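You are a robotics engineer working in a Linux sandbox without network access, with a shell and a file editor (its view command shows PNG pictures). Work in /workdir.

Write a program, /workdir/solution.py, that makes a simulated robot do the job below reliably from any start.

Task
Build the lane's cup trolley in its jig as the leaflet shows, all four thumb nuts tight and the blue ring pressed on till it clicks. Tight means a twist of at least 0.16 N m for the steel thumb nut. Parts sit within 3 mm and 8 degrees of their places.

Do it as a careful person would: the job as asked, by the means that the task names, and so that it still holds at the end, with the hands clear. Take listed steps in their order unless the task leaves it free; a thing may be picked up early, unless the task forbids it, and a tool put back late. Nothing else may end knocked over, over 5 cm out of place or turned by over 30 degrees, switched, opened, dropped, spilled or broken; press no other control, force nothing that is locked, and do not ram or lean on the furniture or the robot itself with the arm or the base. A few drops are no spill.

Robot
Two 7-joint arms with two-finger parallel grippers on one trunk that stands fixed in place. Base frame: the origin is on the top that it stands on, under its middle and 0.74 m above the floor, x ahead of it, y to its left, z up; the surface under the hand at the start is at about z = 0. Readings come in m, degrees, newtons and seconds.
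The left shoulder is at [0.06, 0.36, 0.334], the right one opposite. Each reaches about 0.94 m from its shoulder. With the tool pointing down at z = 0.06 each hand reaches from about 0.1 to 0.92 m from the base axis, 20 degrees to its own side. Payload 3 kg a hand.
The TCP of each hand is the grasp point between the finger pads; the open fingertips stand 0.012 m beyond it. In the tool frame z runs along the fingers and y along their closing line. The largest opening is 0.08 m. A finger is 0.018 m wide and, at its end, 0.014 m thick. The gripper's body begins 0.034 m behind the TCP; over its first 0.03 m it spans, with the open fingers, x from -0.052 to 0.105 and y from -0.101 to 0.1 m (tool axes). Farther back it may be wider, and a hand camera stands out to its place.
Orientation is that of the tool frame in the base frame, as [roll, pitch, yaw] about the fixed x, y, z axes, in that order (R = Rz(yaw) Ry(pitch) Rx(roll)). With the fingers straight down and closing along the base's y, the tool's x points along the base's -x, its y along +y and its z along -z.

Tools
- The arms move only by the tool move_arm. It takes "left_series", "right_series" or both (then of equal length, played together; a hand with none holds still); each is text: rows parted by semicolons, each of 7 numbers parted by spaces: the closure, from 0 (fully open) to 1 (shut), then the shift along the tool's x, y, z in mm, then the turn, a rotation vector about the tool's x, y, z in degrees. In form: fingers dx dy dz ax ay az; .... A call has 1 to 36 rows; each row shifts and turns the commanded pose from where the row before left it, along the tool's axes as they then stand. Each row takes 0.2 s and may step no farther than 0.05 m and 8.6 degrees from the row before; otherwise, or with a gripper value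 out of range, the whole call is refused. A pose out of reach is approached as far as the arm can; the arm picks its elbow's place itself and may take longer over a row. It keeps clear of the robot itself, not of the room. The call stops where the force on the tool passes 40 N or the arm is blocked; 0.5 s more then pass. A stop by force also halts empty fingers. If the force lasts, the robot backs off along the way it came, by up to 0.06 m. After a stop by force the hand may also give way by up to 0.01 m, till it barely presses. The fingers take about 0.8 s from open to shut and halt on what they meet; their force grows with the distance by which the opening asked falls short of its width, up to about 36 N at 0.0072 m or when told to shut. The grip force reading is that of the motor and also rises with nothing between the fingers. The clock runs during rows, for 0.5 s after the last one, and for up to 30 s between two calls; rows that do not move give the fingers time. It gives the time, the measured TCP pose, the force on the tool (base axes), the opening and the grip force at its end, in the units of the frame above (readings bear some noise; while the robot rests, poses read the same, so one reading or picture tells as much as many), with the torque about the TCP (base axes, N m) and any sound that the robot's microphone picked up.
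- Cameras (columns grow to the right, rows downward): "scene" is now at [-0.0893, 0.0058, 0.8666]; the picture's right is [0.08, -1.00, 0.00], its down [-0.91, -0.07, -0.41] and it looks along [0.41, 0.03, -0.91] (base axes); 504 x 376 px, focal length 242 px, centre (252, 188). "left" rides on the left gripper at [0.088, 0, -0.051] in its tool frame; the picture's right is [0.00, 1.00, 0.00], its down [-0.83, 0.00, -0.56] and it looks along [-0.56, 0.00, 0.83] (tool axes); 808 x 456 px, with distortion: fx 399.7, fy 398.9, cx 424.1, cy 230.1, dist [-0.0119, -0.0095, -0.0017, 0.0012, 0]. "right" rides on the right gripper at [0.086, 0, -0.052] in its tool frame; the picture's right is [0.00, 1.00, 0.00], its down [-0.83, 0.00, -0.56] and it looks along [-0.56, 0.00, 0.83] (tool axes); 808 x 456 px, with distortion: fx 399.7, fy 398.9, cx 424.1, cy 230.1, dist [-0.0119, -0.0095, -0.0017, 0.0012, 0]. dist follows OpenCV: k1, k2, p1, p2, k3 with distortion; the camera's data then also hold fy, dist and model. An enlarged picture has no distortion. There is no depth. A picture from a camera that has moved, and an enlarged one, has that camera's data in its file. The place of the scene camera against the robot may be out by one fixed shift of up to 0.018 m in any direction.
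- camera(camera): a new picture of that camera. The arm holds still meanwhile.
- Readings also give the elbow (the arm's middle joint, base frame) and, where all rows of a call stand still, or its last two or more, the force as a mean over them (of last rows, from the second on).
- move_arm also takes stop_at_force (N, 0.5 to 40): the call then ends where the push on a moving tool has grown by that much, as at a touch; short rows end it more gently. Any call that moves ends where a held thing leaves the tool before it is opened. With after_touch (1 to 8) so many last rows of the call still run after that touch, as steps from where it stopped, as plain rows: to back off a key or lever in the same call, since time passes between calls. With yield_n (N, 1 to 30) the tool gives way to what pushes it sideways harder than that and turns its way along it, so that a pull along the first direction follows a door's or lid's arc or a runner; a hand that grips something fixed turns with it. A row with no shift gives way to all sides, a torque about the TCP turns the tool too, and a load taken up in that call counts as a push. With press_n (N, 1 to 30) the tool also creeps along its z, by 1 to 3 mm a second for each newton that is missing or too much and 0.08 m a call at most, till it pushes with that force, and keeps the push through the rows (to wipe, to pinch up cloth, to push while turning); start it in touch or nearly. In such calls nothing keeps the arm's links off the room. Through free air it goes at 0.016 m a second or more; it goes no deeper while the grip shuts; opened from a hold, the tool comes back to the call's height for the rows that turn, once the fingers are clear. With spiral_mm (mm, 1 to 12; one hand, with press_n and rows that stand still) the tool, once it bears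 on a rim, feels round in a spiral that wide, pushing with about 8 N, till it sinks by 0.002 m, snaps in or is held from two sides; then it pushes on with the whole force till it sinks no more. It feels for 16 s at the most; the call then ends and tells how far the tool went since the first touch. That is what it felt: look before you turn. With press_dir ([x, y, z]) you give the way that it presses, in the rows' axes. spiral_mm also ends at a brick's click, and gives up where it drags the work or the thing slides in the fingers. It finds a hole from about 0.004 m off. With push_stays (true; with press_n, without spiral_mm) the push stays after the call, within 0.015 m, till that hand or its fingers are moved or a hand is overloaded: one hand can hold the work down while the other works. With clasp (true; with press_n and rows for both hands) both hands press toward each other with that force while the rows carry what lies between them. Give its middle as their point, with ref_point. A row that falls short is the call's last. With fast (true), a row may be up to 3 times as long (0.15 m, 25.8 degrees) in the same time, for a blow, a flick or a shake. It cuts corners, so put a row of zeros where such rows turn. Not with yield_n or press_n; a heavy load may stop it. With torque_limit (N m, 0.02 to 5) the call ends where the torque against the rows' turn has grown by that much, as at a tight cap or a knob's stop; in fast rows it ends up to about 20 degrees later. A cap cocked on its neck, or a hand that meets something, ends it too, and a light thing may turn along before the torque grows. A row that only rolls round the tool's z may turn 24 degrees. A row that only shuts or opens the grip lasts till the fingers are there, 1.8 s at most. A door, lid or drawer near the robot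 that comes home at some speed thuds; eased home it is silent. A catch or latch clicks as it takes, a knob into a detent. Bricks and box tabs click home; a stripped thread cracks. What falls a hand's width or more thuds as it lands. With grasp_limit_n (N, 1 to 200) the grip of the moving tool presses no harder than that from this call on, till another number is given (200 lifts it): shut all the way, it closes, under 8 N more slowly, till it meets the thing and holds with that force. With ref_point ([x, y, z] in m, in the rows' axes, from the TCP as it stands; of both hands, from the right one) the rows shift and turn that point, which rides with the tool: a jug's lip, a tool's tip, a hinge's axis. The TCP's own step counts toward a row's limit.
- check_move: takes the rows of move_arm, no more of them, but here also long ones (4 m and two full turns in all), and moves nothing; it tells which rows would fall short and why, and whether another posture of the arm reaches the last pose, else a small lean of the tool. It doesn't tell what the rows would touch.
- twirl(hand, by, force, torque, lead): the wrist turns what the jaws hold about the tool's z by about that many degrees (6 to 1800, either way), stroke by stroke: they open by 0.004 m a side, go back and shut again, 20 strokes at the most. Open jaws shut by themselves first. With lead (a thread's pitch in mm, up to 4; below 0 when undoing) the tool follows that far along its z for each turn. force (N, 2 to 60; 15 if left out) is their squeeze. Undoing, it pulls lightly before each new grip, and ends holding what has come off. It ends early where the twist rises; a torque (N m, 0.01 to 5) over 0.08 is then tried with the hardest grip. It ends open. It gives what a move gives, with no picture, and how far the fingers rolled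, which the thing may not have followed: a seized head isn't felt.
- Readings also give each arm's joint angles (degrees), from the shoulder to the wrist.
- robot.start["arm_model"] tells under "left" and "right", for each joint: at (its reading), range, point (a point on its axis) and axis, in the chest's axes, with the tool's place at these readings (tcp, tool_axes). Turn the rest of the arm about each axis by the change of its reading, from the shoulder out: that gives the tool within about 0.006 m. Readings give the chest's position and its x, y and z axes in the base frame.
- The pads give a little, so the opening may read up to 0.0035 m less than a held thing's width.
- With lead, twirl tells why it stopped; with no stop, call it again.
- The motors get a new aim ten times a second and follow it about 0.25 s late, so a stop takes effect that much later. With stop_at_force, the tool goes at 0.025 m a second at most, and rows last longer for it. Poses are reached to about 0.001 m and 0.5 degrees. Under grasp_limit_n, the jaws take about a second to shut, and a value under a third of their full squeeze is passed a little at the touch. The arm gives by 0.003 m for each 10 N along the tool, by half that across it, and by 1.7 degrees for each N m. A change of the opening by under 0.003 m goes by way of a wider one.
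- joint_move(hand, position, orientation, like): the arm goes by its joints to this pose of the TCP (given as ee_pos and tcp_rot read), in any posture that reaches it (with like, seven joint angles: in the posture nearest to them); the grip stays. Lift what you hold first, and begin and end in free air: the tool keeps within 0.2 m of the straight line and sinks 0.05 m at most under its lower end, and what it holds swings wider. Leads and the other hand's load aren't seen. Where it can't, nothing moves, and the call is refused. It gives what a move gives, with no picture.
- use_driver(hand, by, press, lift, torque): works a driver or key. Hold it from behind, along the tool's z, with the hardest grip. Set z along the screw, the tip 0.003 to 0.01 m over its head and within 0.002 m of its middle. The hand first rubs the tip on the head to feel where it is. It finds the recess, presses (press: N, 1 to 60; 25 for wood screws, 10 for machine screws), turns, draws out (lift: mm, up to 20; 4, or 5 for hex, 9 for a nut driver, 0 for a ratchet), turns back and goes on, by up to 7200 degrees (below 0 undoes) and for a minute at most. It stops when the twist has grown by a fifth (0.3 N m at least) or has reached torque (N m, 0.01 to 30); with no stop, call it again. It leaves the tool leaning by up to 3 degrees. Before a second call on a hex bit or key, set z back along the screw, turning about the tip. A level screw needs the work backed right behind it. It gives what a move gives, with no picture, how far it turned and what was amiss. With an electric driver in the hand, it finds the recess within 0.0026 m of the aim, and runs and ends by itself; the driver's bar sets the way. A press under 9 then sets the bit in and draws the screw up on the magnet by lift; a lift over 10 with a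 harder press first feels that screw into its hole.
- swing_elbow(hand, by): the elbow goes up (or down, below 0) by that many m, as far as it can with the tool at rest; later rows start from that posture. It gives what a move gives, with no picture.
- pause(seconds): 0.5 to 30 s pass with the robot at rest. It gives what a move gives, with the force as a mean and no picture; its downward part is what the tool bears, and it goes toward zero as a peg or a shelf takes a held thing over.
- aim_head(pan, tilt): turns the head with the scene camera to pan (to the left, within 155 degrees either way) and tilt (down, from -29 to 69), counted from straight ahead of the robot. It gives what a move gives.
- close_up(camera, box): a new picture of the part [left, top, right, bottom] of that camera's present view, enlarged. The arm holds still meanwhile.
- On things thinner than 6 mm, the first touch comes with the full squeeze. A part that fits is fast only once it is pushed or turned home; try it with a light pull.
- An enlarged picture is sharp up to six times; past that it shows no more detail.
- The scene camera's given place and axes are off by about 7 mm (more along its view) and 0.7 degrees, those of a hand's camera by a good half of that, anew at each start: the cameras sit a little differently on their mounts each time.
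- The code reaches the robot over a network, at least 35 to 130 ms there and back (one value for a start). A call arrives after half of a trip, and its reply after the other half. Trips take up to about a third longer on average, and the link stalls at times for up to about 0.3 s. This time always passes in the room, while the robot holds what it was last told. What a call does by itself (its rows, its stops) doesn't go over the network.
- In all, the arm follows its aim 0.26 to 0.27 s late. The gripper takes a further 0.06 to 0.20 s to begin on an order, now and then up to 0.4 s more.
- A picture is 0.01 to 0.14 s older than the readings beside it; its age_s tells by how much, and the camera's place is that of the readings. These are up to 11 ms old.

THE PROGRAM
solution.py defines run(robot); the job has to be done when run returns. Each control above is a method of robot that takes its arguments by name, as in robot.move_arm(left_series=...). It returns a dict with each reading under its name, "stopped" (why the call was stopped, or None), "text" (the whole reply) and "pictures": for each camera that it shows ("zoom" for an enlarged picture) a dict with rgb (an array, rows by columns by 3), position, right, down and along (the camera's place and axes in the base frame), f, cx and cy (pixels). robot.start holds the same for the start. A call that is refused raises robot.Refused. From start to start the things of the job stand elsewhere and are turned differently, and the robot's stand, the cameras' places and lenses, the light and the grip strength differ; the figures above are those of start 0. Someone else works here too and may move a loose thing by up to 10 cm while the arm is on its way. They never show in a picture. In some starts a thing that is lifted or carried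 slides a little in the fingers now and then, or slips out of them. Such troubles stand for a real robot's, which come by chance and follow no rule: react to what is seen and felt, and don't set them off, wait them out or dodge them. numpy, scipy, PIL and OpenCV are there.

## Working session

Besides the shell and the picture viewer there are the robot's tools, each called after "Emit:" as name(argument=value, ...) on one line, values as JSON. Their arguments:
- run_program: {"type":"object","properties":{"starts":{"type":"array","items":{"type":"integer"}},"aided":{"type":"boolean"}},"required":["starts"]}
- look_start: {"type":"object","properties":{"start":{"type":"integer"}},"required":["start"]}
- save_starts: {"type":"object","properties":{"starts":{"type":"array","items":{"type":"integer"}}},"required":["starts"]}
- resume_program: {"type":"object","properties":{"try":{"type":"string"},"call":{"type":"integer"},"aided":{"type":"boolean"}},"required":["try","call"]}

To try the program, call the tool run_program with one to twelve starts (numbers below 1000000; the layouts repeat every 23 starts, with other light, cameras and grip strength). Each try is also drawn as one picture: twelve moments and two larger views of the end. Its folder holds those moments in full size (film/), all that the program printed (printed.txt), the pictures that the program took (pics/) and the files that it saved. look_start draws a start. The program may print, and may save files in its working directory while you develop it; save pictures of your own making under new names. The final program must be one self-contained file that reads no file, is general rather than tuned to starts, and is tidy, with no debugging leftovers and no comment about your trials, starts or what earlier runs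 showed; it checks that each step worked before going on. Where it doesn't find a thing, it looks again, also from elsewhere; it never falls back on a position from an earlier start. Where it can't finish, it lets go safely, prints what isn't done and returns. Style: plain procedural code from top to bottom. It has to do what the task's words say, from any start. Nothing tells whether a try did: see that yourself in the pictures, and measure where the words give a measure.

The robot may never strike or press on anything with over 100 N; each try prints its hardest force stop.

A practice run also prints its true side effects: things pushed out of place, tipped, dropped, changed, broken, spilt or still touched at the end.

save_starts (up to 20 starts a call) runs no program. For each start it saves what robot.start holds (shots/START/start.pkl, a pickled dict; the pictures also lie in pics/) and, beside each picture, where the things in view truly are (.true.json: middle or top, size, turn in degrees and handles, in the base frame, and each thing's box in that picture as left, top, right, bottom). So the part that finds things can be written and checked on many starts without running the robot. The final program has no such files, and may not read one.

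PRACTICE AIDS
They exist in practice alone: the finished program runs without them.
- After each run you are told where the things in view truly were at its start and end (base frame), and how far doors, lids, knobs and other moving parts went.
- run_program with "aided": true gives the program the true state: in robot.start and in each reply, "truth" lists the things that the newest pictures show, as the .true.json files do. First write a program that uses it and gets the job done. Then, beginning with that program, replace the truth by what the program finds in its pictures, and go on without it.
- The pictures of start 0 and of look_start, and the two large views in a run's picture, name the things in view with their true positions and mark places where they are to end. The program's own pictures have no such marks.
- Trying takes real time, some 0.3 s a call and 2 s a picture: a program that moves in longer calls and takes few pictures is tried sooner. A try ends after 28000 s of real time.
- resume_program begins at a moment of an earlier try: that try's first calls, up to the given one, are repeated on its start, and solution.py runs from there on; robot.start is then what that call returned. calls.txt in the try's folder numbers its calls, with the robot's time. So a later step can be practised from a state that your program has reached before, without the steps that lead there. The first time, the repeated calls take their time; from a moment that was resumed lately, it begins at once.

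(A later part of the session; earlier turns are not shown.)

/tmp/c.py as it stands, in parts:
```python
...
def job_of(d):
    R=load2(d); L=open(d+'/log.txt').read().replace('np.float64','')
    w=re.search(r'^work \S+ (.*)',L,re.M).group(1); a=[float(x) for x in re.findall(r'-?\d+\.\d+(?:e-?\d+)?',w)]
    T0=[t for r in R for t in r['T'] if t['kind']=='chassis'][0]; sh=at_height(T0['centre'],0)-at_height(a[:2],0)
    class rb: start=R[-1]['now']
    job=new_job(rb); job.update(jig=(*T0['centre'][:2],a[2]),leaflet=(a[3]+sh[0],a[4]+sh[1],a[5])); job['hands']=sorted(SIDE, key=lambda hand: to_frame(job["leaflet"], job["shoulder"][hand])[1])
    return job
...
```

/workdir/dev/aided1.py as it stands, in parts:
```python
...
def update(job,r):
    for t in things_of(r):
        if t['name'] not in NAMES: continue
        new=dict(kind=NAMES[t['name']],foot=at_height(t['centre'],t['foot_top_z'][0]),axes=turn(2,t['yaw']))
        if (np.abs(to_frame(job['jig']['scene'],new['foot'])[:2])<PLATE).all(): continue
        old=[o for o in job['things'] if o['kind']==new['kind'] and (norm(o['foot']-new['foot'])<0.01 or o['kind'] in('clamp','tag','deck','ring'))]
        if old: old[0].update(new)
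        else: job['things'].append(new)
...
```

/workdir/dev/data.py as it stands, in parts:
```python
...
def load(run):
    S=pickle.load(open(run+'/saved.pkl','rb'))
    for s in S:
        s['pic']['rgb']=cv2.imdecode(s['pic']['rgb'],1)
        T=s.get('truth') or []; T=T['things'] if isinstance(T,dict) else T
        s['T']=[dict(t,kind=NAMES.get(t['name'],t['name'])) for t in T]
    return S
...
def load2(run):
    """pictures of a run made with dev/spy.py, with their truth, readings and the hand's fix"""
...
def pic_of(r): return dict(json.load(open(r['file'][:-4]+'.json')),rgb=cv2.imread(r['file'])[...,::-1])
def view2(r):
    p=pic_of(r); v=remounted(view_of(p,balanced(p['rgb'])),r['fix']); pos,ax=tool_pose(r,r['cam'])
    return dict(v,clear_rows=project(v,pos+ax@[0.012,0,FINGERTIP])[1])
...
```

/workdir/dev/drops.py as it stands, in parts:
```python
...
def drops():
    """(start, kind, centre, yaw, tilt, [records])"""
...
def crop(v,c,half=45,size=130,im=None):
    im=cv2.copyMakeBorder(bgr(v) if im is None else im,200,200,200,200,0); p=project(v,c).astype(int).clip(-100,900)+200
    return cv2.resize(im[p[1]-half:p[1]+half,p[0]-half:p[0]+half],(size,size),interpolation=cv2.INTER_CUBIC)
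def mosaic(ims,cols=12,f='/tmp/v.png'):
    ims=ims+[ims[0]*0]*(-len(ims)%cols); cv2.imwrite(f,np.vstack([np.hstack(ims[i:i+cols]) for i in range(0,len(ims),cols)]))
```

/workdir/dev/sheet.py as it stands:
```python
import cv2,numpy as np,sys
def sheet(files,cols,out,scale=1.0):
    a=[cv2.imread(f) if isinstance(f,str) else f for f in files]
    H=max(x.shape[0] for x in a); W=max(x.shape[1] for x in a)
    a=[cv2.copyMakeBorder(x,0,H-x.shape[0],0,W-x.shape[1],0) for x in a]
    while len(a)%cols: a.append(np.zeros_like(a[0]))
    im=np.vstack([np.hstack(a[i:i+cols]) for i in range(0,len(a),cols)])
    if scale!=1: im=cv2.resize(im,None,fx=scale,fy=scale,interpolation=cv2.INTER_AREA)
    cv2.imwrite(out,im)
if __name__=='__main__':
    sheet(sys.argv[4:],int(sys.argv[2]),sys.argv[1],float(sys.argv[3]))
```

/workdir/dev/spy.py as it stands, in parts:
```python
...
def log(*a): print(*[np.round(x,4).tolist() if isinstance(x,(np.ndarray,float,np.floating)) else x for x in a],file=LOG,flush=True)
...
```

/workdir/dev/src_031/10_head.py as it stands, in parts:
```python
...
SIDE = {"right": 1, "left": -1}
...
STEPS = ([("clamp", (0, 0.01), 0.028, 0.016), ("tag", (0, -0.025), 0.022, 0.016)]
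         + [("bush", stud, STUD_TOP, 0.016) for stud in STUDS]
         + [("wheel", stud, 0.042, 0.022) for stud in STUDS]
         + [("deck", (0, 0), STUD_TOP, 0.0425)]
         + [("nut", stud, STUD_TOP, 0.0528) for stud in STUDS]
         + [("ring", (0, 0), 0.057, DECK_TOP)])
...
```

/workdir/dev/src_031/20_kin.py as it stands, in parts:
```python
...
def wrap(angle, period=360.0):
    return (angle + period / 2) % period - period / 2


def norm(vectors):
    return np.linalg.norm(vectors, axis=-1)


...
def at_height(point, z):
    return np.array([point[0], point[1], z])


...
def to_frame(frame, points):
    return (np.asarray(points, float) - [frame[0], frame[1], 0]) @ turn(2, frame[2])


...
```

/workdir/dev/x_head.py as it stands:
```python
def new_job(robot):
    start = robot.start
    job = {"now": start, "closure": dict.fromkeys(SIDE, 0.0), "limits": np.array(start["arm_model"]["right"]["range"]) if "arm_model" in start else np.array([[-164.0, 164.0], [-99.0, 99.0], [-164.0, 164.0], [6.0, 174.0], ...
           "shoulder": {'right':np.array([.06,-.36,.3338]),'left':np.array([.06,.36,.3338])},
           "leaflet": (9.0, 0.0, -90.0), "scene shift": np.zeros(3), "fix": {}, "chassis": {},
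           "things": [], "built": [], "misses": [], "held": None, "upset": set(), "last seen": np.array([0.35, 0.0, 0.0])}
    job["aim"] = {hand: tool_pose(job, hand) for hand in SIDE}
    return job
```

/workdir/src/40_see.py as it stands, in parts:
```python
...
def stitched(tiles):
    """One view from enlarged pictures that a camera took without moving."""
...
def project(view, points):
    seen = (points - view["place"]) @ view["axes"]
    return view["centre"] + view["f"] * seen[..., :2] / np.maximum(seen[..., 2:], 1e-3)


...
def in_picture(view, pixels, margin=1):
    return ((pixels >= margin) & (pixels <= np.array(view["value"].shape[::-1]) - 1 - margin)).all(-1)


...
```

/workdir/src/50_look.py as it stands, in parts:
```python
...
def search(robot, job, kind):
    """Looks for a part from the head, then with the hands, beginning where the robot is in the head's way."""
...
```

```bash
cd /workdir; cat dev/w.sh; cat dev/ev.py; grep -n '!!' runs/031_start35/log.txt | head -30; sh dev/w.sh 031_start35 180 215 | cut -c1-260
```

```text
#!/bin/sh
# w.sh RUN FROM TO : log between call numbers, compact
sed -e 's/np.float64//g; s/np.int64//g; s/, /,/g' runs/$1/log.txt | awk -v a=$2 -v b=$3 '/^  #/{n=substr($1,2)+0} n>=a&&n<=b' | sed -e "s/'stops so far[^']*',\?//; s/\[\]//; s/; the commanded pose.*//; s/ {} / /; s/stopped in row/stop/; s/ hand): the/)/; s/force on the tool/F/; s/(the readings are from after the stop)//" | { if [ -z "$J" ]; then sed -E 's/ \[-?[0-9]+(,-?[0-9]+){6}\]//'; else cat; fi; } | cut -c1-${W:-190}
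import sys,re,glob
# ev.py RUNPREFIX : one line a start of notable events
for d in sorted(glob.glob('runs/'+sys.argv[1]+'*')):
    L=open(d+'/log.txt').read().split('\n'); out=[]; n='0'; kind=''
    for l in L:
        m=re.match(r'  #(\d+) ',l)
        if m:
            n=m.group(1)
            if re.search(r'passed its limit|blocked|overload',l) : out.append(f'{n}:STOP')
            s=re.findall(r'heard: ?([a-z, ]+)',l)
            if s: out.append(f'{n}:~'+s[0][:12])
            if 'left the' in l or 'slipped' in l or 'slid' in l: out.append(f'{n}:LOST')
        elif l.startswith('== hover'): kind=l.split()[2]
        elif l.startswith('!!'): out.append(f'{n}:{kind}!'+l[3:].replace(' ','_')[:30])
        elif 'spiralled' in l: a=l.split(); out.append(f'{n}:{kind}@sp{(float(a[1])-float(a[2]))*1000:.0f}')
        elif 'proof' in l: out.append('P' if 'None' not in l else 'p0')
        elif l.startswith('== put'): out.append(f'{n}:{kind}-put')
        elif 'CHECK' in l: out.append(f'{n}:chk')
    print(d[5:],' '.join(out))
53:!! forced clamp
56:!! dropped
174:!! dropped
235:!! grip failed None
238:!! miss bush left
258:!! grip failed None
261:!! miss bush left
350:!! grip failed None
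353:!! miss bush left
462:!! grip failed None
465:!! miss bush left
485:!! grip failed None
488:!! miss bush left
508:!! grip failed None
511:!! miss bush left
531:!! grip failed None
534:!! miss bush left
554:!! grip failed None
557:!! miss bush left
577:!! grip failed None
580:!! miss bush left
600:!! grip failed None
603:!! miss bush left
623:!! grip failed None
626:!! miss bush left
646:!! grip failed None
649:!! miss bush left
669:!! grip failed None
672:!! miss bush left
692:!! grip failed None
  #180 j 243.7 l [0.5668,0.2558,0.125] [-179.9,-0.1,-105.1] F [0.6,-0.2,-0.9] T 0.0 w 0.0196 0.0  
== hover bush [0.5669,0.2569,0.0] left 40 0.0
  #183 picture left [('bush',[0.562,0.254,0.013],20.0,180)]
seen [('wheel',[0.6294,0.2142,0.0],0.4),('wheel',[0.6769,0.2523,0.0],0.5),('bush',[0.5636,0.2603,0.0],1.5)]
   settled bush 1 0 [0.5648,0.264,0.0] 0.607200026512146 0.5313000082969666
  #184 j 253.6 l [0.5947,0.2659,0.1627] [179.9,0.0,4.5] F [-0.3,0.0,0.3] T -0.01 w 0.0196 0.1  
  #186 picture left 
seen [('wheel',[0.516,0.1854,0.0],0.4),('wheel',[0.6295,0.2145,0.0],0.5),('bush',[0.5555,0.2543,0.0],1.4)]
   settled bush 2 0 [0.5625,0.2554,0.015] 0.5439000129699707 0.439300000667572
  #187 j 258.6 l [0.5627,0.2552,0.125] [179.9,0.0,15.0] F [0.5,0.0,-0.1] T 0.0 w 0.0196 0.1  
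== hover bush [0.5625,0.2554,0.015] left 104 0.0
  #190 picture left [('bush',[0.562,0.254,0.013],20.0,180)]
seen [('wheel',[0.6295,0.2147,0.0],0.4),('wheel',[0.5163,0.1857,0.0],0.5),('bush',[0.5567,0.2538,0.0],1.4)]
   settled bush 3 0 [0.5624,0.255,0.02] 0.5940999984741211 0.5056999921798706
   grip 3.0 0.0 [0.5624,0.255,0.042] 0.028
  #191 m 262.7 l [0.5627,0.2553,0.1249] [179.9,0.1,14.9] F [-0.8,0.7,-0.8] T -0.04 w 0.0277 0.1 
  #192 m 263.9 l [0.5622,0.2542,0.0833] [179.9,0.1,14.9] F [0.3,-0.1,0.0] T -0.01 w 0.0277 0.0 
  #193 m 266.2 l [0.5618,0.2552,0.0407] [179.9,0.1,14.9] F [0.1,-0.3,-0.2] T -0.03 w 0.0277 0.0 {'stop_at_force': 8} 
  #194 m 267.4 l [0.5618,0.2554,0.0407] [179.9,0.1,14.9] F [-0.3,-0.2,-0.4] T -0.01 w 0.0 30.5 
!! grip failed None
  #195 m 268.4 l [0.5618,0.2555,0.0406] [179.9,0.1,14.9] F [0.7,0.2,0.0] T -0.01 w 0.0283 0.0 
  #196 m 270.0 l [0.5629,0.2557,0.1256] [179.9,0.0,14.9] F [0.0,0.0,0.1] T 0.01 w 0.0283 0.0 
!! miss bush left
  #197 j 273.5 l [0.5625,0.2549,0.1256] [179.9,0.1,45.0] F [0.2,-0.2,-0.2] T -0.01 w 0.0283 0.1  
== hover bush [0.5624,0.255,0.02] left 120 0.0
  #200 picture left [('bush',[0.562,0.254,0.013],20.0,180)]
seen [('wheel',[0.6292,0.215,0.0],0.5),('wheel',[0.5156,0.1858,0.0],0.6),('bush',[0.5578,0.2517,0.0],1.5)]
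   settled bush 1 0 [0.5617,0.2553,0.02] 0.6266999840736389 0.6621999740600586
  #201 j 279.4 l [0.5343,0.268,0.1833] [-179.9,0.1,154.6] F [1.2,0.3,-0.1] T 0.03 w 0.0283 0.0  
  #203 picture left 
seen [('wheel',[0.516,0.1854,0.0],0.4),('wheel',[0.6296,0.2136,0.0],0.5),('wheel',[0.6777,0.2522,0.0],0.5),('bush',[0.5669,0.252,0.0],1.5)]
   settled bush 2 0 [0.5615,0.2549,0.02] 0.6452999711036682 0.45750001072883606
  #204 j 285.2 l [0.5613,0.255,0.1252] [180.0,-0.1,165.0] F [0.0,-0.4,0.2] T 0.01 w 0.0283 0.1  
== hover bush [0.5615,0.2549,0.02] left 184 0.0
  #207 picture left [('bush',[0.562,0.254,0.013],20.0,180)]
seen [('wheel',[0.5161,0.1854,0.0],0.4),('wheel',[0.6294,0.214,0.0],0.4),('bush',[0.568,0.2527,0.0],1.6)]
   settled bush 3 0 [0.5615,0.2548,0.02] 0.6500999927520752 0.4853000044822693
   grip 3.0 0.0 [0.5615,0.2548,0.042] 0.028
  #208 m 289.0 l [0.5613,0.255,0.1253] [-179.9,0.0,165.0] F [-0.3,-0.4,0.4] T 0.03 w 0.0283 0.1 
  #209 m 290.2 l [0.5614,0.2575,0.0807] [-179.9,0.0,165.0] F [-0.1,-0.2,-0.2] T -0.01 w 0.0283 0.1 
  #210 m 292.6 l [0.5617,0.255,0.0439] [-179.9,0.0,165.0] F [0.2,-0.3,0.0] T 0.03 w 0.0283 0.0 {'stop_at_force': 8} 
  #211 m 293.7 l [0.5617,0.255,0.0439] [-179.9,0.0,165.0] F [-0.5,-0.2,-0.5] T 0.01 w 0.0 30.3 
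!! grip failed None
  #212 m 294.9 l [0.5616,0.255,0.0438] [-179.9,0.0,165.0] F [-0.7,0.6,-0.3] T -0.02 w 0.0282 0.1 
  #213 m 296.5 l [0.5598,0.2552,0.1268] [-179.9,0.1,165.0] F [-0.3,-0.4,-0.7] T -0.01 w 0.0282 0.1 
!! miss bush left
  #214 j 300.5 l [0.1746,0.2707,0.638] [-179.9,0.0,141.8] F [0.7,0.7,-0.1] T 0.0 w 0.0282 0.1  
  #215 j 303.9 r [0.307,0.2397,0.1248] [-179.7,-0.2,-90.1] F [-0.4,-0.5,-0.3] T -0.01 w 0.0799 0.0  
== hover bush [0.3072,0.2392,0.0] right 48 0.0
```

```bash
cd /workdir; sh dev/w.sh 031_start35 128 179 | cut -c1-200; cat dev/drops.py; cat /tmp/c.py | head -60
```

```text
  #128 m 173.1 l [0.3497,0.1461,0.0452] [179.9,0.3,134.7] F [0.2,0.5,0.2] T 0.01 w 0.0126 39.3 
  #129 m 173.9 l [0.3497,0.1461,0.0451] [179.8,0.3,135.2] F [-0.2,-0.7,-0.2] T -0.03 w 0.0126 39.4 
  #130 m 175.6 l [0.3497,0.1454,0.0354] [179.8,0.4,135.1] F [0.9,-3.5,1.0] T -0.01 w 0.0126 39.2 {'stop_at_force': 6} ["stop 4 (left) F changed by as much as was asked
   lowered 0.0159 0.016
  #131 m 176.6 l [0.3498,0.1464,0.0354] [179.9,0.4,135.1] F [-0.2,-0.8,-0.3] T 0.04 w 0.0219 0.0 
  #132 m 178.3 l [0.3486,0.145,0.1235] [179.9,0.4,135.1] F [0.3,-0.6,-1.0] T 0.0 w 0.0219 0.0 
  #134 picture left [('tag',[0.35,0.145,0.026],-168.0,0)]
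   in place tag 0.8323
  #135 j 182.8 l [0.5638,0.3276,0.1247] [-179.9,-0.2,-179.8] F [0.7,0.1,-0.5] T 0.01 w 0.0219 0.0  
== hover bush [0.5633,0.326,0.0] left 0 0.0
  #138 picture left [('bush',[0.563,0.326,0.013],-12.0,0)]
seen [('bush',[0.5629,0.3259,0.0],0.5),('bush',[0.5515,0.448,0.0],0.5),('wheel',[0.6294,0.2138,0.0],0.7)]
   settled bush 1 0 [0.5631,0.326,0.0] 0.8539000153541565 0.6876999735832214
   grip 3.0 0.0 [0.5629,0.3259,0.022] 0.028
  #139 m 186.0 l [0.5633,0.3259,0.1252] [180.0,0.0,-179.9] F [-0.8,-0.1,0.2] T -0.04 w 0.0278 0.0 
  #140 m 187.4 l [0.5638,0.3246,0.0634] [180.0,0.0,-179.9] F [0.2,0.2,0.6] T 0.0 w 0.0278 0.0 
  #141 m 189.6 l [0.5625,0.326,0.0209] [180.0,0.0,-179.9] F [-0.8,-0.3,0.3] T 0.0 w 0.0278 0.1 {'stop_at_force': 8} 
  #142 m 191.0 l [0.5624,0.3261,0.0209] [180.0,0.0,-179.9] F [-0.2,0.0,0.2] T 0.02 w 0.0108 39.4 
   held [-0.4441,-0.0,20.9] 0.0
  #143 m 193.2 l [0.5614,0.3264,0.1242] [180.0,0.0,-179.9] F [0.5,-0.9,-0.7] T -0.02 w 0.0002 30.5 ['stop 6 (left) held thing left the tool
!! dropped
  #144 m 194.4 l [0.5614,0.3263,0.1242] [180.0,0.0,-179.9] F [0.2,0.1,0.2] T -0.05 w 0.0201 0.0 
  #145 j 197.3 l [0.1751,0.2707,0.638] [179.7,0.3,142.2] F [-0.8,-0.3,0.1] T -0.01 w 0.0201 0.1  
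  #148 picture scene 
  #149 picture scene 
  #150 picture scene 
  #151 picture scene 
  #152 picture scene 
  #153 picture scene 
things [('deck',[0.284,-0.112,0.004],0.0),('nut',[0.516,0.091,0.0],0.0),('nut',[0.179,0.055,0.0],0.2),('nut',[0.289,0.154,0.0],0.3),('bush',[0.548,0.446,0.0],0.5),('bush',[0.218,0.096,0.0],0
  #154 j 206.5 l [0.548,0.4455,0.1251] [180.0,0.0,179.8] F [0.5,-0.2,0.7] T -0.02 w 0.0201 0.1  
== hover bush [0.5481,0.4458,0.0] left 0 0.0
  #157 picture left [('bush',[0.552,0.448,0.013],12.0,0)]
seen [('bush',[0.5517,0.4478,0.0],0.5)]
   settled bush 1 0 [0.5517,0.4477,0.0] 0.7795000076293945 0.640500009059906
  #158 j 212.3 l [0.5613,0.4196,0.1633] [-179.9,0.0,-70.9] F [0.8,1.3,0.1] T 0.01 w 0.0201 0.0  
  #160 picture left 
seen [('bush',[0.5518,0.4484,0.0],0.6)]
   settled bush 2 0 [0.5519,0.448,0.0] 0.7574999928474426 0.4620000123977661
  #161 j 218.0 l [0.5514,0.449,0.1244] [180.0,-0.2,-90.2] F [-0.9,-0.5,0.3] T 0.0 w 0.0201 0.0  
== hover bush [0.5518,0.4484,0.0] left 48 0.0
  #164 picture left [('bush',[0.552,0.448,0.013],12.0,0)]
seen [('bush',[0.552,0.4478,0.0],0.4)]
   settled bush 3 0 [0.552,0.448,0.0] 0.7742000222206116 0.46299999952316284
   grip 3.0 0.0 [0.552,0.4478,0.022] 0.028
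  #165 m 221.9 l [0.5515,0.449,0.1247] [-179.9,-0.2,-90.1] F [-0.4,-0.2,0.6] T -0.02 w 0.0282 0.1 
  #166 m 223.3 l [0.5511,0.4494,0.0611] [-179.9,-0.2,-90.1] F [-0.4,0.0,-0.5] T -0.02 w 0.0282 0.1 
  #167 m 225.4 l [0.5524,0.4478,0.0213] [-179.9,-0.2,-90.1] F [0.5,0.1,0.5] T -0.04 w 0.0282 0.0 {'stop_at_force': 8} 
  #168 m 226.4 l [0.5524,0.4478,0.0214] [-179.9,-0.1,-90.1] F [-0.4,0.1,-0.8] T -0.03 w 0.011 39.4 
   held [-0.0988,0.0227,21.299] 0.2
  #169 m 228.2 l [0.5513,0.4469,0.1242] [-180.0,-0.2,-90.1] F [0.0,0.4,-0.7] T 0.01 w 0.011 39.0 
  #170 j 230.2 l [0.4279,0.1459,0.1252] [-179.6,-0.3,-135.1] F [0.9,-0.2,-0.9] T 0.0 w 0.011 38.7  
== over bush left 6 3.6631
  #172 m 231.2 l [0.4276,0.1494,0.1045] [-179.8,-0.2,-135.0] F [0.2,0.1,-0.1] T 0.0 w 0.011 39.3 
  #173 m 232.2 l [0.4286,0.1477,0.0863] [-179.8,-0.2,-135.0] F [1.3,-0.5,-0.1] T 0.0 w 0.011 38.4 
  #174 m 233.0 l [0.4278,0.1465,0.086] [-179.8,-0.2,-135.0] F [-0.2,0.3,-0.4] T 0.0 w 0.011 39.1 
  #175 m 236.4 l [0.4276,0.1453,0.0373] [-179.8,-0.2,-135.0] F [-0.5,0.5,0.2] T -0.02 w 0.0109 38.8 {'stop_at_force': 6} ["stop 13 (left) F changed by as much as was asked
   lowered 0.016 0.016
  #176 m 237.4 l [0.4276,0.1452,0.0372] [-179.8,-0.2,-135.0] F [0.6,-0.6,-0.7] T 0.0 w 0.0196 0.0 
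  #177 m 239.0 l [0.4275,0.1437,0.1255] [-179.8,-0.2,-135.0] F [0.7,0.0,-0.4] T 0.0 w 0.0196 0.0 
  #179 picture left [('bush',[0.428,0.145,0.029],-31.0,0)]
   in place bush 0.8066
exec(open('/workdir/dev/data.py').read())
import os,ast
def drops():
    """(start, kind, centre, yaw, tilt, [records])"""
    out=[]
    for d in sorted(glob.glob('/workdir/runs/029*')):
        R={r['n']:r for r in load2(d)}; cur=None
        for l in open(d+'/log.txt'):
            if l.startswith('== dropped'):
                a=l.split(); cur=(int(d.split('start')[1]),a[2],np.array(ast.literal_eval(l[l.index('('):l.index(')')+1])),float(a[-2]),float(a[-1]),[]); out.append(cur)
            m=re.match(r'  #(\d+) picture (left|right)',l)
            if m and cur: cur[5].append(R[int(m.group(1))])
    return [o for o in out if o[5]]
def crop(v,c,half=45,size=130,im=None):
    im=cv2.copyMakeBorder(bgr(v) if im is None else im,200,200,200,200,0); p=project(v,c).astype(int).clip(-100,900)+200
    return cv2.resize(im[p[1]-half:p[1]+half,p[0]-half:p[0]+half],(size,size),interpolation=cv2.INTER_CUBIC)
def mosaic(ims,cols=12,f='/tmp/v.png'):
    ims=ims+[ims[0]*0]*(-len(ims)%cols); cv2.imwrite(f,np.vstack([np.hstack(ims[i:i+cols]) for i in range(0,len(ims),cols)]))
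exec(open('dev/drops.py').read())
exec(open('dev/x_head.py').read())
cv2.setNumThreads(1)
import time
def job_of(d):
    R=load2(d); L=open(d+'/log.txt').read().replace('np.float64','')
    w=re.search(r'^work \S+ (.*)',L,re.M).group(1); a=[float(x) for x in re.findall(r'-?\d+\.\d+(?:e-?\d+)?',w)]
    T0=[t for r in R for t in r['T'] if t['kind']=='chassis'][0]; sh=at_height(T0['centre'],0)-at_height(a[:2],0)
    class rb: start=R[-1]['now']
    job=new_job(rb); job.update(jig=(*T0['centre'][:2],a[2]),leaflet=(a[3]+sh[0],a[4]+sh[1],a[5])); job['hands']=sorted(SIDE, key=lambda hand: to_frame(job["leaflet"], job["shoulder"][hand])[1])
    return job
if __name__=='__main__':
  J={}
  for s,kind,c,yaw,tilt,recs in drops():
    if int(sys.argv[1])!=s%2 or (tilt<20 and kind!="deck") or kind=="wheel": continue
    job=J.get(s) or J.setdefault(s,job_of(f'runs/029_start{s}')); job['things']=[]; job['upset']={kind}
    thing=loose(kind,at_height(c,0)+[.003,-.003,0],np.eye(3),0); views=[]; out=[]
    for r in recs:
        v=view2(r); views.append(v); job['things']=find_things(job,v,on_level(v,v['centre'],0),.14,.0005)
        seen=any(alike(t,thing,.02) for t in job['things'])
        there,sure=settle(job,views,thing); out.append(f"{int(seen)}{int(there)}{int(sure)}")
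    t0=time.time(); W=grips(job,thing,clutter_round(v,thing)); opts=sorted([o for h in SIDE for o in ranked_postures(job,h,W['target'],W['axes'],W['cost'])],key=lambda o:o[0])
    line=f"{s} {kind} {c[:2].round(2)} t{tilt:.0f} {' '.join(out)} -> t{np.degrees(np.arccos(thing['axes'][2,2])):.0f} e{norm(centre_of(thing)-c)*1000:.1f}"
    if opts:
        i=opts[0][2]; line+=f" cost {W['cost'][i]:.0f}/{opts[0][0]:.0f} lean {np.degrees(np.arcsin(-W['axes'][i][2,0])):.0f} need {lean_of(in_tool_axes(thing,W['axes'][i])):.0f} z{W['target'][i][2]*1000:.1f} o{W['opening'][i]*1000:.0f}"
    else: line+=f" NONE {np.isfinite(W['cost']).sum()}"
    print(line)
```

```bash
cd /workdir; grep -v '^  #[0-9]* [mj] ' runs/031_start30/log.txt | sed -e 's/np.float64//g; s/, /,/g' | awk '/forced bush/{f=1} f' | grep -v '^seen\|picture scene\|^things' | cut -c1-170 | head -90
```

```text
!! forced bush
!! dropped
REFUSED joint_move it found no way there; nothing moved
REFUSED joint_move it found no way there; nothing moved
== hover bush [0.1031,-0.0197,0.0] left 68 133.5646
  #202 picture left []
   settled bush 1 99.5 [0.0997,-0.021,0.0] 0.8034999966621399 0.517799973487854
  #205 picture left []
   settled bush 2 99.5 [0.0992,-0.02,0.0] 0.7706999778747559 0.3756999969482422
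REFUSED joint_move it found no way there; nothing moved
REFUSED joint_move it found no way there; nothing moved
== hover bush [0.0901,-0.011,0.0102] right 62 582.001
  #212 picture right []
   settled bush 3 99.5 [0.0994,-0.0201,0.0] 0.7720999717712402 0.3538999855518341
   grip 3.0 580.6041 [0.1015,-0.0165,0.0203] 0.0455
   held [-6.7502,12.3982,7.9893] nan
   hand over
== put down right left (array([0.478,0.24 ,0.   ]),(29.999473058085385),(27.359755737288097)) nan
== hover bush [0.478,0.24,0.0] left 8 0.0
  #229 picture left [('bush',[0.479,0.24,0.007],-124.0,100)]
   settled bush 1 99.5 [0.4782,0.2401,0.0] 0.859000027179718 0.3452000021934509
  #232 picture left []
   settled bush 2 99.5 [0.4784,0.2399,0.0] 0.8497999906539917 0.39660000801086426
== hover bush [0.4719,0.251,0.0102] left 96 339.8852
  #236 picture left [('bush',[0.479,0.24,0.007],-124.0,100)]
   settled bush 3 99.5 [0.4783,0.2399,0.0] 0.8565000295639038 0.4359999895095825
   grip 3.0 342.6988 [0.4812,0.2348,0.0135] 0.028
   held [-19.0311,0.0224,3.0575] 99.3
   hand over
== put down left left (array([0.43 ,0.288,0.   ]),(28.694195377580847),(25.759081288321724)) 99.3
== hover bush [0.43,0.288,0.0] left 56 0.0
  #253 picture left [('bush',[0.411,0.288,0.007],113.0,100)]
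   settled bush 1 99.5 [0.4328,0.2886,0.0] 0.7299000024795532 0.460099995136261
  #256 picture left []
   settled bush 2 99.5 [0.4322,0.2885,0.0] 0.4156999886035919 0.32359999418258667
== hover bush [0.4194,0.2885,0.0102] left 101 192.5
  #260 picture left []
   settled bush 3 99.5 [0.4299,0.2875,0.005] 0.41269999742507935 0.3856000006198883
   grip 3.0 192.5 [0.4388,0.2875,0.0214] 0.028
!! grip failed None
!! miss bush left
== hover bush [0.4171,0.2875,0.0152] left 101 292.5
  #270 picture left []
   settled bush 1 0 [0.4194,0.2881,0.005] 0.5648000240325928 0.6549000144004822
  #273 picture left []
   settled bush 2 99.5 [0.4099,0.2889,0.001] 0.7469000220298767 0.4359000027179718
== hover bush [0.4227,0.2889,0.0112] left 99 353.915
  #277 picture left [('bush',[0.411,0.288,0.007],113.0,100)]
   settled bush 3 99.5 [0.4105,0.2885,0.001] 0.7955999970436096 0.4472000002861023
   grip 3.0 353.2524 [0.407,0.2885,0.0171] 0.028
   held [-16.9845,-0.0027,-0.6784] 123.5001
   hand over
== put down left left (array([0.43 ,0.288,0.   ]),(23.66845389376162),(20.994894395381248)) 123.5001
== hover bush [0.43,0.288,0.0] left 72 0.0
  #293 picture left [('bush',[0.424,0.289,0.007],113.0,100)]
   settled bush 1 99.5 [0.4233,0.2887,0.0] 0.8974000215530396 0.38609999418258667
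  #296 picture left []
   settled bush 2 99.5 [0.4233,0.2886,0.0] 0.8668000102043152 0.4214000105857849
== hover bush [0.4362,0.2886,0.0102] left 97 408.9112
  #300 picture left [('bush',[0.424,0.289,0.007],113.0,100)]
   settled bush 3 99.5 [0.4233,0.2889,0.0] 0.8690999746322632 0.4250999987125397
   grip 3.0 408.9112 [0.4187,0.2889,0.0151] 0.028
   held [-18.2409,0.0307,0.9522] 111.3998
   hand over
== put down left left (array([0.43 ,0.288,0.   ]),(24.752085990641405),(23.801144639113446)) 111.3998
== hover bush [0.43,0.288,0.0] left 72 0.0
  #316 picture left [('bush',[0.421,0.288,0.007],113.0,100)]
   settled bush 1 99.5 [0.4197,0.2881,0.0] 0.8960999846458435 0.39309999346733093
  #319 picture left []
   settled bush 2 99.5 [0.4195,0.2879,0.0] 0.8712999820709229 0.4189999997615814
== hover bush [0.4324,0.2879,0.0102] left 48 426.2017
  #323 picture left [('bush',[0.421,0.288,0.007],113.0,100)]
   settled bush 3 99.5 [0.4199,0.2882,0.0] 0.8555999994277954 0.37470000982284546
   grip 3.0 426.2017 [0.4199,0.2882,0.0141] 0.0442
   held [-0.9885,12.8179,4.5724] nan
   hand over
== put down left left (array([0.43 ,0.288,0.   ]),(20.877093700106897),(20.646787371870865)) nan
== hover bush [0.43,0.288,0.0] left 0 0.0
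  #338 picture left [('bush',[0.428,0.288,0.007],113.0,100)]
   settled bush 1 99.5 [0.4279,0.2886,0.0] 0.8546000123023987 0.3395000100135803
  #341 picture left []
   settled bush 2 99.5 [0.4276,0.2883,0.0] 0.8483999967575073 0.38839998841285706
== hover bush [0.4405,0.2883,0.0102] left 97 402.9644
  #345 picture left [('bush',[0.428,0.288,0.007],113.0,100)]
   settled bush 3 99.5 [0.4276,0.2883,0.0] 0.8705999851226807 0.4059000015258789
   grip 3.0 402.9644 [0.423,0.2883,0.0151] 0.028
   held [-18.4026,-0.0059,1.2567] 111.3002
   hand over
== put down left left (array([0.43 ,0.288,0.   ]),(22.450641809732588),(21.31179929674649)) 111.3002
== hover bush [0.43,0.288,0.0] left 72 0.0
```

```bash
cd /workdir; cat > dev/s.sh <<'E'
#!/bin/sh
# s.sh RUN FROM TO : log without plain moves
sed -e 's/np.float64//g; s/np.int64//g; s/, /,/g' runs/$1/log.txt | awk -v a=$2 -v b=$3 '/^  #/{n=substr($1,2)+0} n>=a&&n<=b' | grep -v '^  #[0-9]* [mj] .*\[\] *$' | grep -v '^  #[0-9]* [mj] .*[]}] *$' | grep -v 'picture scene\|REFUSED' | sed -E 's/([0-9]\.[0-9]{3})[0-9]{3,}/\1/g' | cut -c1-${W:-200}
E
for s in 26:560:610 31:293:330; do IFS=: read a b c <<< "$s"; echo == $a; sh dev/s.sh 031_start$a $b $c; done
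```

```text
== 26
   held [0.2044,0.0122,14.5995] 0.1
== over nut left 0 0.0
!! forced nut
!! dropped
things [('nut',[0.364,0.128,0.047],0.2),('ring',[0.145,-0.009,0.0],0.7)]
== hover nut [0.3644,0.1284,0.047] None None None
  #581 picture left [('clamp',[0.375,0.12,0.024],-135.0,0)]
seen []
   settled nut 1 0 [0.3756,0.1167,0.047] 0.395 0.411
  #584 picture left []
seen []
   settled nut 2 90 [0.3792,0.1241,0.047] 0.358 0.332
!! miss nut None
things [('nut',[0.364,0.129,0.047],0.2),('ring',[0.145,-0.009,0.0],0.7)]
== hover nut [0.3644,0.1293,0.047] None None None
  #598 picture left [('clamp',[0.375,0.12,0.024],-135.0,0)]
seen []
   settled nut 1 0 [0.3585,0.13,0.047] 0.439 0.427
  #601 picture left []
seen []
   settled nut 2 47 [0.3699,0.1261,0.047] 0.320 0.301
!! miss nut None
== 31
   held [0.6154,-0.0,14.5011] 0.1
== over nut left 0 0.0
!! forced nut
!! dropped
things [('nut',[0.445,0.001,0.0],0.0),('nut',[0.407,0.131,0.047],0.1),('nut',[0.127,0.177,0.0],0.2),('nut',[0.049,0.162,0.0],0.5),('ring',[0.188,0.122,0.0],0.7),('nut',[0.303,0.111,0.047],2.3)]
== hover nut [0.407,0.1305,0.047] left 0 1.8316
  #315 picture left [('nut',[0.402,0.131,0.059],-59.0,149)]
seen [('nut',[0.4451,0.0013,0.0],1.9)]
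   settled nut 1 0 [0.3961,0.1303,0.047] 0.216 0.314
!! miss nut None
== hover nut [0.303,0.1107,0.047] left 0 0.0
  #319 picture left [('wheel',[0.307,0.107,0.029],-167.0,0)]
seen []
   settled nut 1 90 [0.306,0.1069,0.047] 0.448 0.334
  #322 picture left []
seen [('ring',[0.1857,0.1227,0.0],0.4)]
   settled nut 2 47 [0.303,0.1048,0.047] 0.302 0.298
!! miss nut None
== hover nut [0.1271,0.1771,0.0] right 56 0.0
  #329 picture right [('nut',[0.128,0.179,0.007],80.0,0)]
seen [('nut',[0.1284,0.1783,0.0],0.0),('nut',[0.05,0.1628,0.0],0.0)]
   settled nut 1 0 [0.1285,0.1785,0.0] 0.865 0.794
```

```bash
cd /workdir; cat dev/data.py; cat dev/x_head.py | head -30; cat > /tmp/e.py <<'E'
exec(open('dev/drops.py').read())
ims=[]
for s in (26,27,29,31,33,36):
    d=f'runs/031_start{s}'; R=load2(d); seen=[]
    for r in R:
        if r['cam'] not in SIDE: continue
        for t in r['T']:
            c=np.array(t['centre'])
            if t['kind']=='nut' and c[2]>0.02 and (t['tilt']>3 or abs(c[2]-.054)>.0015 ):
                k=sum(norm(c-x)<.002 for x in seen)
                if k<2:
                    v=view2(r); p=project(v,c)
                    if in_picture(v,p,10):
                        seen.append(c); im=crop(v,c,70,200); cv2.putText(im,f"{s}:{r['n']} z{c[2]*1000:.0f} t{t['tilt']:.0f}",(2,14),0,.5,(0,0,255),1); ims.append(im); print(s,r['n'],c,t['tilt'])
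mosaic(ims,6)
E
python3 /tmp/e.py
```

```text
import sys,pickle,glob,cv2,numpy as np
sys.path.insert(0,'/workdir/dev')
from sheet import sheet
exec(''.join(open(f).read() for f in sorted(glob.glob('/workdir/src/[1-6]*.py'))))
np.set_printoptions(suppress=True,precision=4,linewidth=200)
NAMES={'belt clamp':'clamp','sensor tag':'tag','brass bush':'bush','guide wheel':'wheel','trolley deck':'deck','steel thumb nut':'nut','cup ring':'ring','leaflet':'leaflet','trolley chassis':'chassis'}
def load(run):
    S=pickle.load(open(run+'/saved.pkl','rb'))
    for s in S:
        s['pic']['rgb']=cv2.imdecode(s['pic']['rgb'],1)
        T=s.get('truth') or []; T=T['things'] if isinstance(T,dict) else T
        s['T']=[dict(t,kind=NAMES.get(t['name'],t['name'])) for t in T]
    return S
log=lambda *a:None
import json,re
def load2(run):
    """pictures of a run made with dev/spy.py, with their truth, readings and the hand's fix"""
    R=pickle.load(open(run+'/rec.pkl','rb')); F=sorted(glob.glob(run+'/pics/*_zoom.png'),key=lambda f:int(f.split('/')[-1].split('_')[0]))[-len(R):]
    L=open(run+'/log.txt').read().split('\n'); fix={}; last=None; tag=''; tags={}
    for l in L:
        m=re.match(r'  #(\d+) picture (\w+)',l)
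        if m: last=m.group(2); tags[int(m.group(1))]=tag; tag='after'
        if l.startswith('=='): tag=' '.join(l.split()[1:3])
        if l.startswith('jig fit'): fix[last]=np.array(json.loads(l[8:l.index(']')+1]))[:6]/1000
    for r,f in zip(R,F):
        r['file']=f; r['tag']=tags.get(r['n'],''); r['fix']=fix.get(r['cam'],np.zeros(6)); r['T']=[dict(t,kind=NAMES.get(t['name'],t['name'])) for t in r['truth']]
    return R
def pic_of(r): return dict(json.load(open(r['file'][:-4]+'.json')),rgb=cv2.imread(r['file'])[...,::-1])
def view2(r):
    p=pic_of(r); v=remounted(view_of(p,balanced(p['rgb'])),r['fix']); pos,ax=tool_pose(r,r['cam'])
    return dict(v,clear_rows=project(v,pos+ax@[0.012,0,FINGERTIP])[1])
def bgr(v): return (np.clip(v['rgb'],0,1)*255).astype(np.uint8)[...,::-1].copy()
def new_job(robot):
    start = robot.start
    job = {"now": start, "closure": dict.fromkeys(SIDE, 0.0), "limits": np.array(start["arm_model"]["right"]["range"]) if "arm_model" in start else np.array([[-164.0, 164.0], [-99.0, 99.0], [-164.0, 164.0], [6.0, 174.0], [-164.0, 164.0], [-33.0, 179.0], [-209.0, 119.0]]),
           "shoulder": {'right':np.array([.06,-.36,.3338]),'left':np.array([.06,.36,.3338])},
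           "leaflet": (9.0, 0.0, -90.0), "scene shift": np.zeros(3), "fix": {}, "chassis": {},
           "things": [], "built": [], "misses": [], "held": None, "upset": set(), "last seen": np.array([0.35, 0.0, 0.0])}
    job["aim"] = {hand: tool_pose(job, hand) for hand in SIDE}
    return job
26 581 [0.361 0.127 0.064] 0
26 584 [0.361 0.127 0.064] 0
27 518 [0.42  0.17  0.054] 180
27 521 [0.42  0.17  0.054] 180
27 683 [0.426 0.169 0.054] 180
27 689 [0.426 0.169 0.054] 180
29 592 [0.39  0.156 0.054] 180
29 595 [0.39  0.156 0.054] 180
29 734 [0.386 0.158 0.054] 180
29 759 [0.386 0.158 0.054] 180
29 875 [0.353 0.161 0.054] 180
29 908 [0.353 0.161 0.054] 180
31 315 [0.402 0.131 0.059] 149
31 319 [0.402 0.131 0.059] 149
31 436 [0.385 0.157 0.058] 90
31 443 [0.385 0.157 0.058] 90
31 469 [0.344 0.099 0.056] 16
31 472 [0.344 0.099 0.056] 16
31 542 [0.333 0.112 0.056] 17
31 545 [0.333 0.112 0.056] 17
33 351 [0.428 0.146 0.06 ] 0
33 354 [0.428 0.146 0.06 ] 0
36 496 [0.348 0.07  0.061] 36
36 499 [0.348 0.07  0.061] 36
```

View /tmp/v.png

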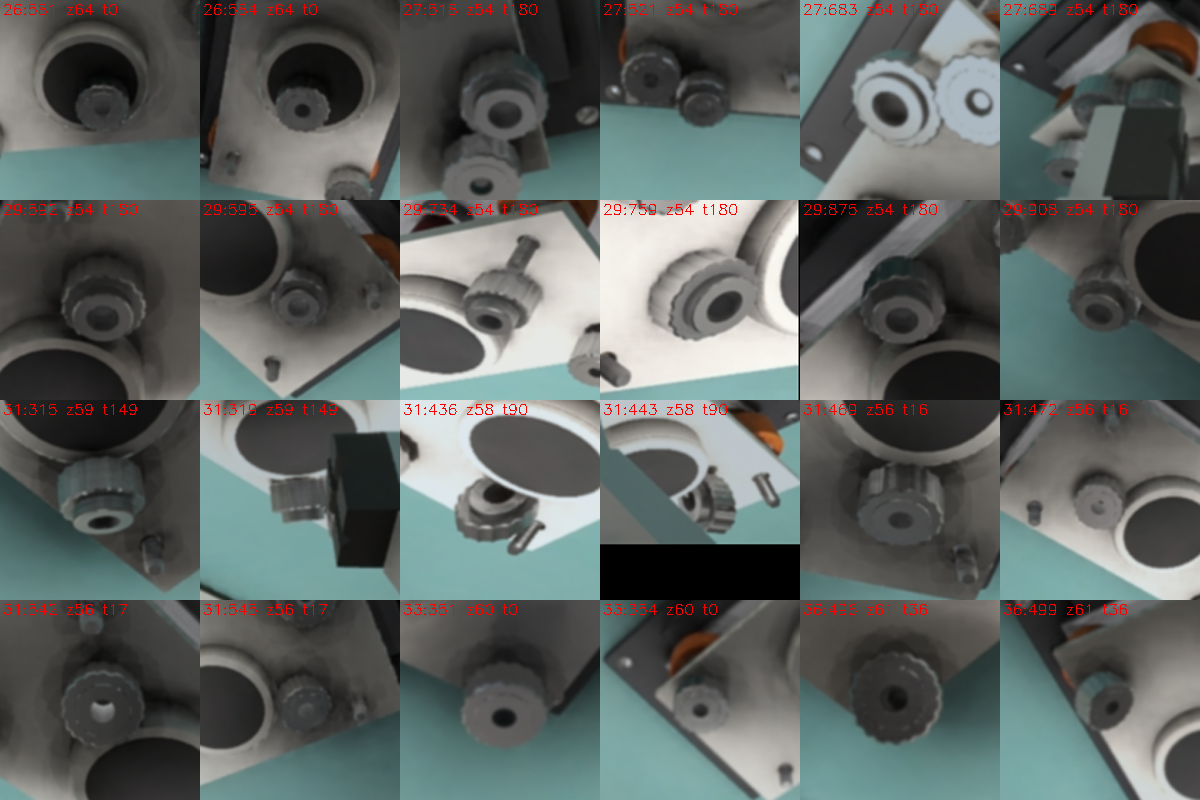

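```bash
cd /workdir; cat > /tmp/f.py <<'E'
import glob,re
tot=0
for d in sorted(glob.glob('runs/0*')):
    try: L=open(d+'/log.txt').read().split('\n')
    except: continue
    held=None; forced=False; over=False;kind=''
    for i,l in enumerate(L):
        if l.startswith('== hover'): kind=l.split()[2]
        if l.startswith('   held'): held=None; tot+=1; forced=False; over=False; k=0; t0=None; last=[x for x in L[i-3:i] if x.startswith('  #')][-1]; t0=float(last.split()[2]) if last.split()[1] in 'mj' else 0; held=True
        if l.startswith('!! forced'): forced=True
        if l.startswith('== over'): over=True
        if l.startswith('== dropped'): forced=True
        if l.startswith('!! dropped') and not forced and held:
            prev=[x for x in L[max(0,i-4):i] if x.startswith('  #')]
            p=prev[-1].split()
            print(d[5:],kind,'over' if over else '',p[0],p[1],round(float(p[2])-t0,1) if p[1] in 'mj' else '',' '.join(p[4:7]), 'left' if 'left the' in prev[-1] else ''); held=None
print(tot)
E
python3 /tmp/f.py
```

```text
030_start14 wheel  #213 m 2.2 [0.5054, 0.2162, 0.1258] left
030_start25 bush  #103 m 2.2 [0.4554, 0.2633, 0.1251] left
030_start25 nut  #397 j 4.8 [0.4224, 0.1263, 0.1148] left
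030_start25 ring  #626 j 4.4 [0.4394, -0.0965, 0.2481] left
031_start24 bush  #141 m 2.0 [0.3297, -0.0563, 0.125] left
031_start24 deck  #449 m 2.2 [0.515, -0.273, 0.1242] left
031_start29 wheel  #409 m 1.8 [0.406, 0.3327, 0.1258] 
031_start29 deck  #534 m 2.3 [0.3163, -0.0923, 0.1254] left
031_start29 nut  #612 j 5.4 [0.2775, 0.0827, 0.1326] left
031_start35 bush  #143 m 2.2 [0.5614, 0.3264, 0.1242] left
772
```

```bash
cd /workdir; cat > /tmp/g0.py <<'E'
exec(open('/tmp/c.py').read().split("if __name__")[0])
import pickle
S=[]
for s in (26,27,29,31,33,36):
    d=f'runs/031_start{s}'; R=load2(d); job=job_of(d)
    L=open(d+'/log.txt').read()
    fits={}
    for r in R:
        if r['cam'] not in SIDE: continue
        N=[t for t in r['T'] if t['kind']=='nut' and t['centre'][2]>.04]
        lo=[t for t in N if t['tilt']>3 or abs(t['centre'][2]-.054)>.0015]
        if not lo: continue
        c=np.array(lo[0]['centre']); v=view2(r)
        if not (in_picture(v,project(v,c),30) and project(v,c)[1]<v['clear_rows']-20): continue
        if sum(norm(c-x['c'])<.002 for x in S)>=4: continue
        nb=len(re.findall(r'proof True',L[:L.index(f"#{r['n']} picture")]))
        j=dict(job,built=STEPS[:11+nb])
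        S.append(dict(s=s,r=r,c=c,tilt=lo[0]['tilt'],job=j)); print(s,r['n'],c,lo[0]['tilt'],nb,end=' | ')
pickle.dump(S,open('/tmp/S.pkl','wb'))
E
python3 /tmp/g0.py; cat > /tmp/g.py <<'E'
exec(open('/tmp/c.py').read().split("if __name__")[0])
S=pickle.load(open('/tmp/S.pkl','rb')); ims=[]
for x in S[::2]:
    v=view2(x['r']); g=np.log(v['rgb'].mean(2)+.05); m=np.hypot(*np.gradient(g))
    ims.append(crop(v,x['c'],90,200,im=cv2.cvtColor(np.clip(m*4000,0,255).astype(np.uint8),cv2.COLOR_GRAY2BGR)))
mosaic(ims,6)
E
python3 /tmp/g.py
```

```text
26 581 [0.361 0.127 0.064] 0 3 | 26 584 [0.361 0.127 0.064] 0 3 | 26 598 [0.361 0.127 0.064] 0 3 | 26 601 [0.361 0.127 0.064] 0 3 | 27 518 [0.42  0.17  0.054] 180 2 | 27 521 [0.42  0.17  0.054] 180 2 | 27 683 [0.426 0.169 0.054] 180 3 | 27 780 [0.426 0.169 0.054] 180 3 | 27 895 [0.426 0.169 0.054] 180 3 | 27 1010 [0.426 0.169 0.054] 180 3 | 29 592 [0.39  0.156 0.054] 180 0 | 29 595 [0.39  0.156 0.054] 180 0 | 29 602 [0.39  0.156 0.054] 180 0 | 29 628 [0.39  0.156 0.054] 180 0 | 29 759 [0.386 0.158 0.054] 180 1 | 29 875 [0.353 0.161 0.054] 180 3 | 29 908 [0.353 0.161 0.054] 180 3 | 29 911 [0.353 0.161 0.054] 180 3 | 29 969 [0.353 0.161 0.054] 180 3 | 31 315 [0.402 0.131 0.059] 149 0 | 31 322 [0.402 0.131 0.059] 149 0 | 31 472 [0.385 0.157 0.058] 90 1 | 31 476 [0.385 0.157 0.058] 90 1 | 31 545 [0.385 0.157 0.058] 90 2 | 31 549 [0.385 0.157 0.058] 90 2 | Traceback (most recent call last):
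  File "/tmp/g0.py", line 5, in <module>
    d=f'runs/031_start{s}'; R=load2(d); job=job_of(d)
                                            ~~~~~~^^^
  File "<string>", line 8, in job_of
IndexError: list index out of range
Traceback (most recent call last):
  File "/tmp/g.py", line 2, in <module>
    S=pickle.load(open('/tmp/S.pkl','rb')); ims=[]
                  ~~~~^^^^^^^^^^^^^^^^^^^
FileNotFoundError: [Errno 2] No such file or directory: '/tmp/S.pkl'
```

View /tmp/v.png

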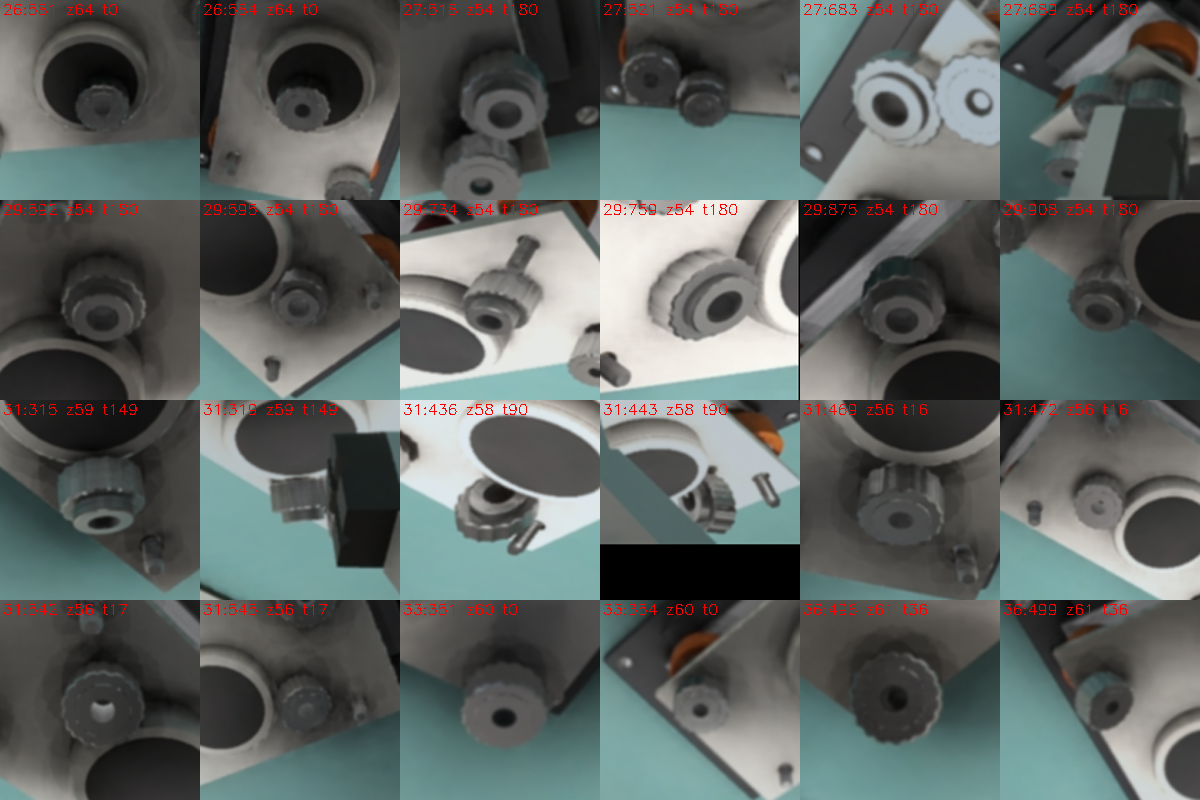

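```bash
cd /workdir; cat > dev/jobs.py <<'E'
exec(open('/workdir/dev/drops.py').read())
exec(open('/workdir/dev/x_head.py').read())
cv2.setNumThreads(1)
import time
def job_of(d,R=None):
    R=R or load2(d); L=open(d+'/log.txt').read().replace('np.float64','')
    w=re.search(r'^work \S+ (.*)',L,re.M).group(1); a=[float(x) for x in re.findall(r'-?\d+\.\d+(?:e-?\d+)?',w)]
    ch={}; last=None
    for l in L.split('\n'):
        m=re.match(r'  #(\d+) picture (\w+)',l)
        if m: last=m.group(2)
        if l.startswith('jig fit'):
            n=np.array(json.loads(l[8:l.index(']')+1]))/1000; x,y,yaw=n[6:9]+n[9:12]; ch[last]=(x,y,a[2]+wrap(np.degrees(yaw)-a[2],180)); h=last
    sh=at_height(ch[h],0)-at_height(a[:2],0)
    class rb: start=R[-1]['now']
    job=new_job(rb); job.update(jig=ch[h],chassis=ch,leaflet=(a[3]+sh[0],a[4]+sh[1],a[5])); job['scene shift']=sh
    job['hands']=sorted(SIDE, key=lambda hand: to_frame(job["leaflet"], job["shoulder"][hand])[1])
    return job
def scene_of(job,R,n):
    """stitched scene view whose first tile is the first scene picture from call n on"""
    T=[r for r in R if r['cam']=='scene' and r['n']>=n][:6]; v=stitched([pic_of(r) for r in T])
    return dict(v,place=v['place']+job['scene shift']),[t for r in T for t in r['T']]
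E
sed -i "1s#.*#exec(open('dev/jobs.py').read())#" /tmp/g0.py /tmp/g.py; python3 /tmp/g0.py >/dev/null; python3 /tmp/g.py
```

```text
(no output)
```

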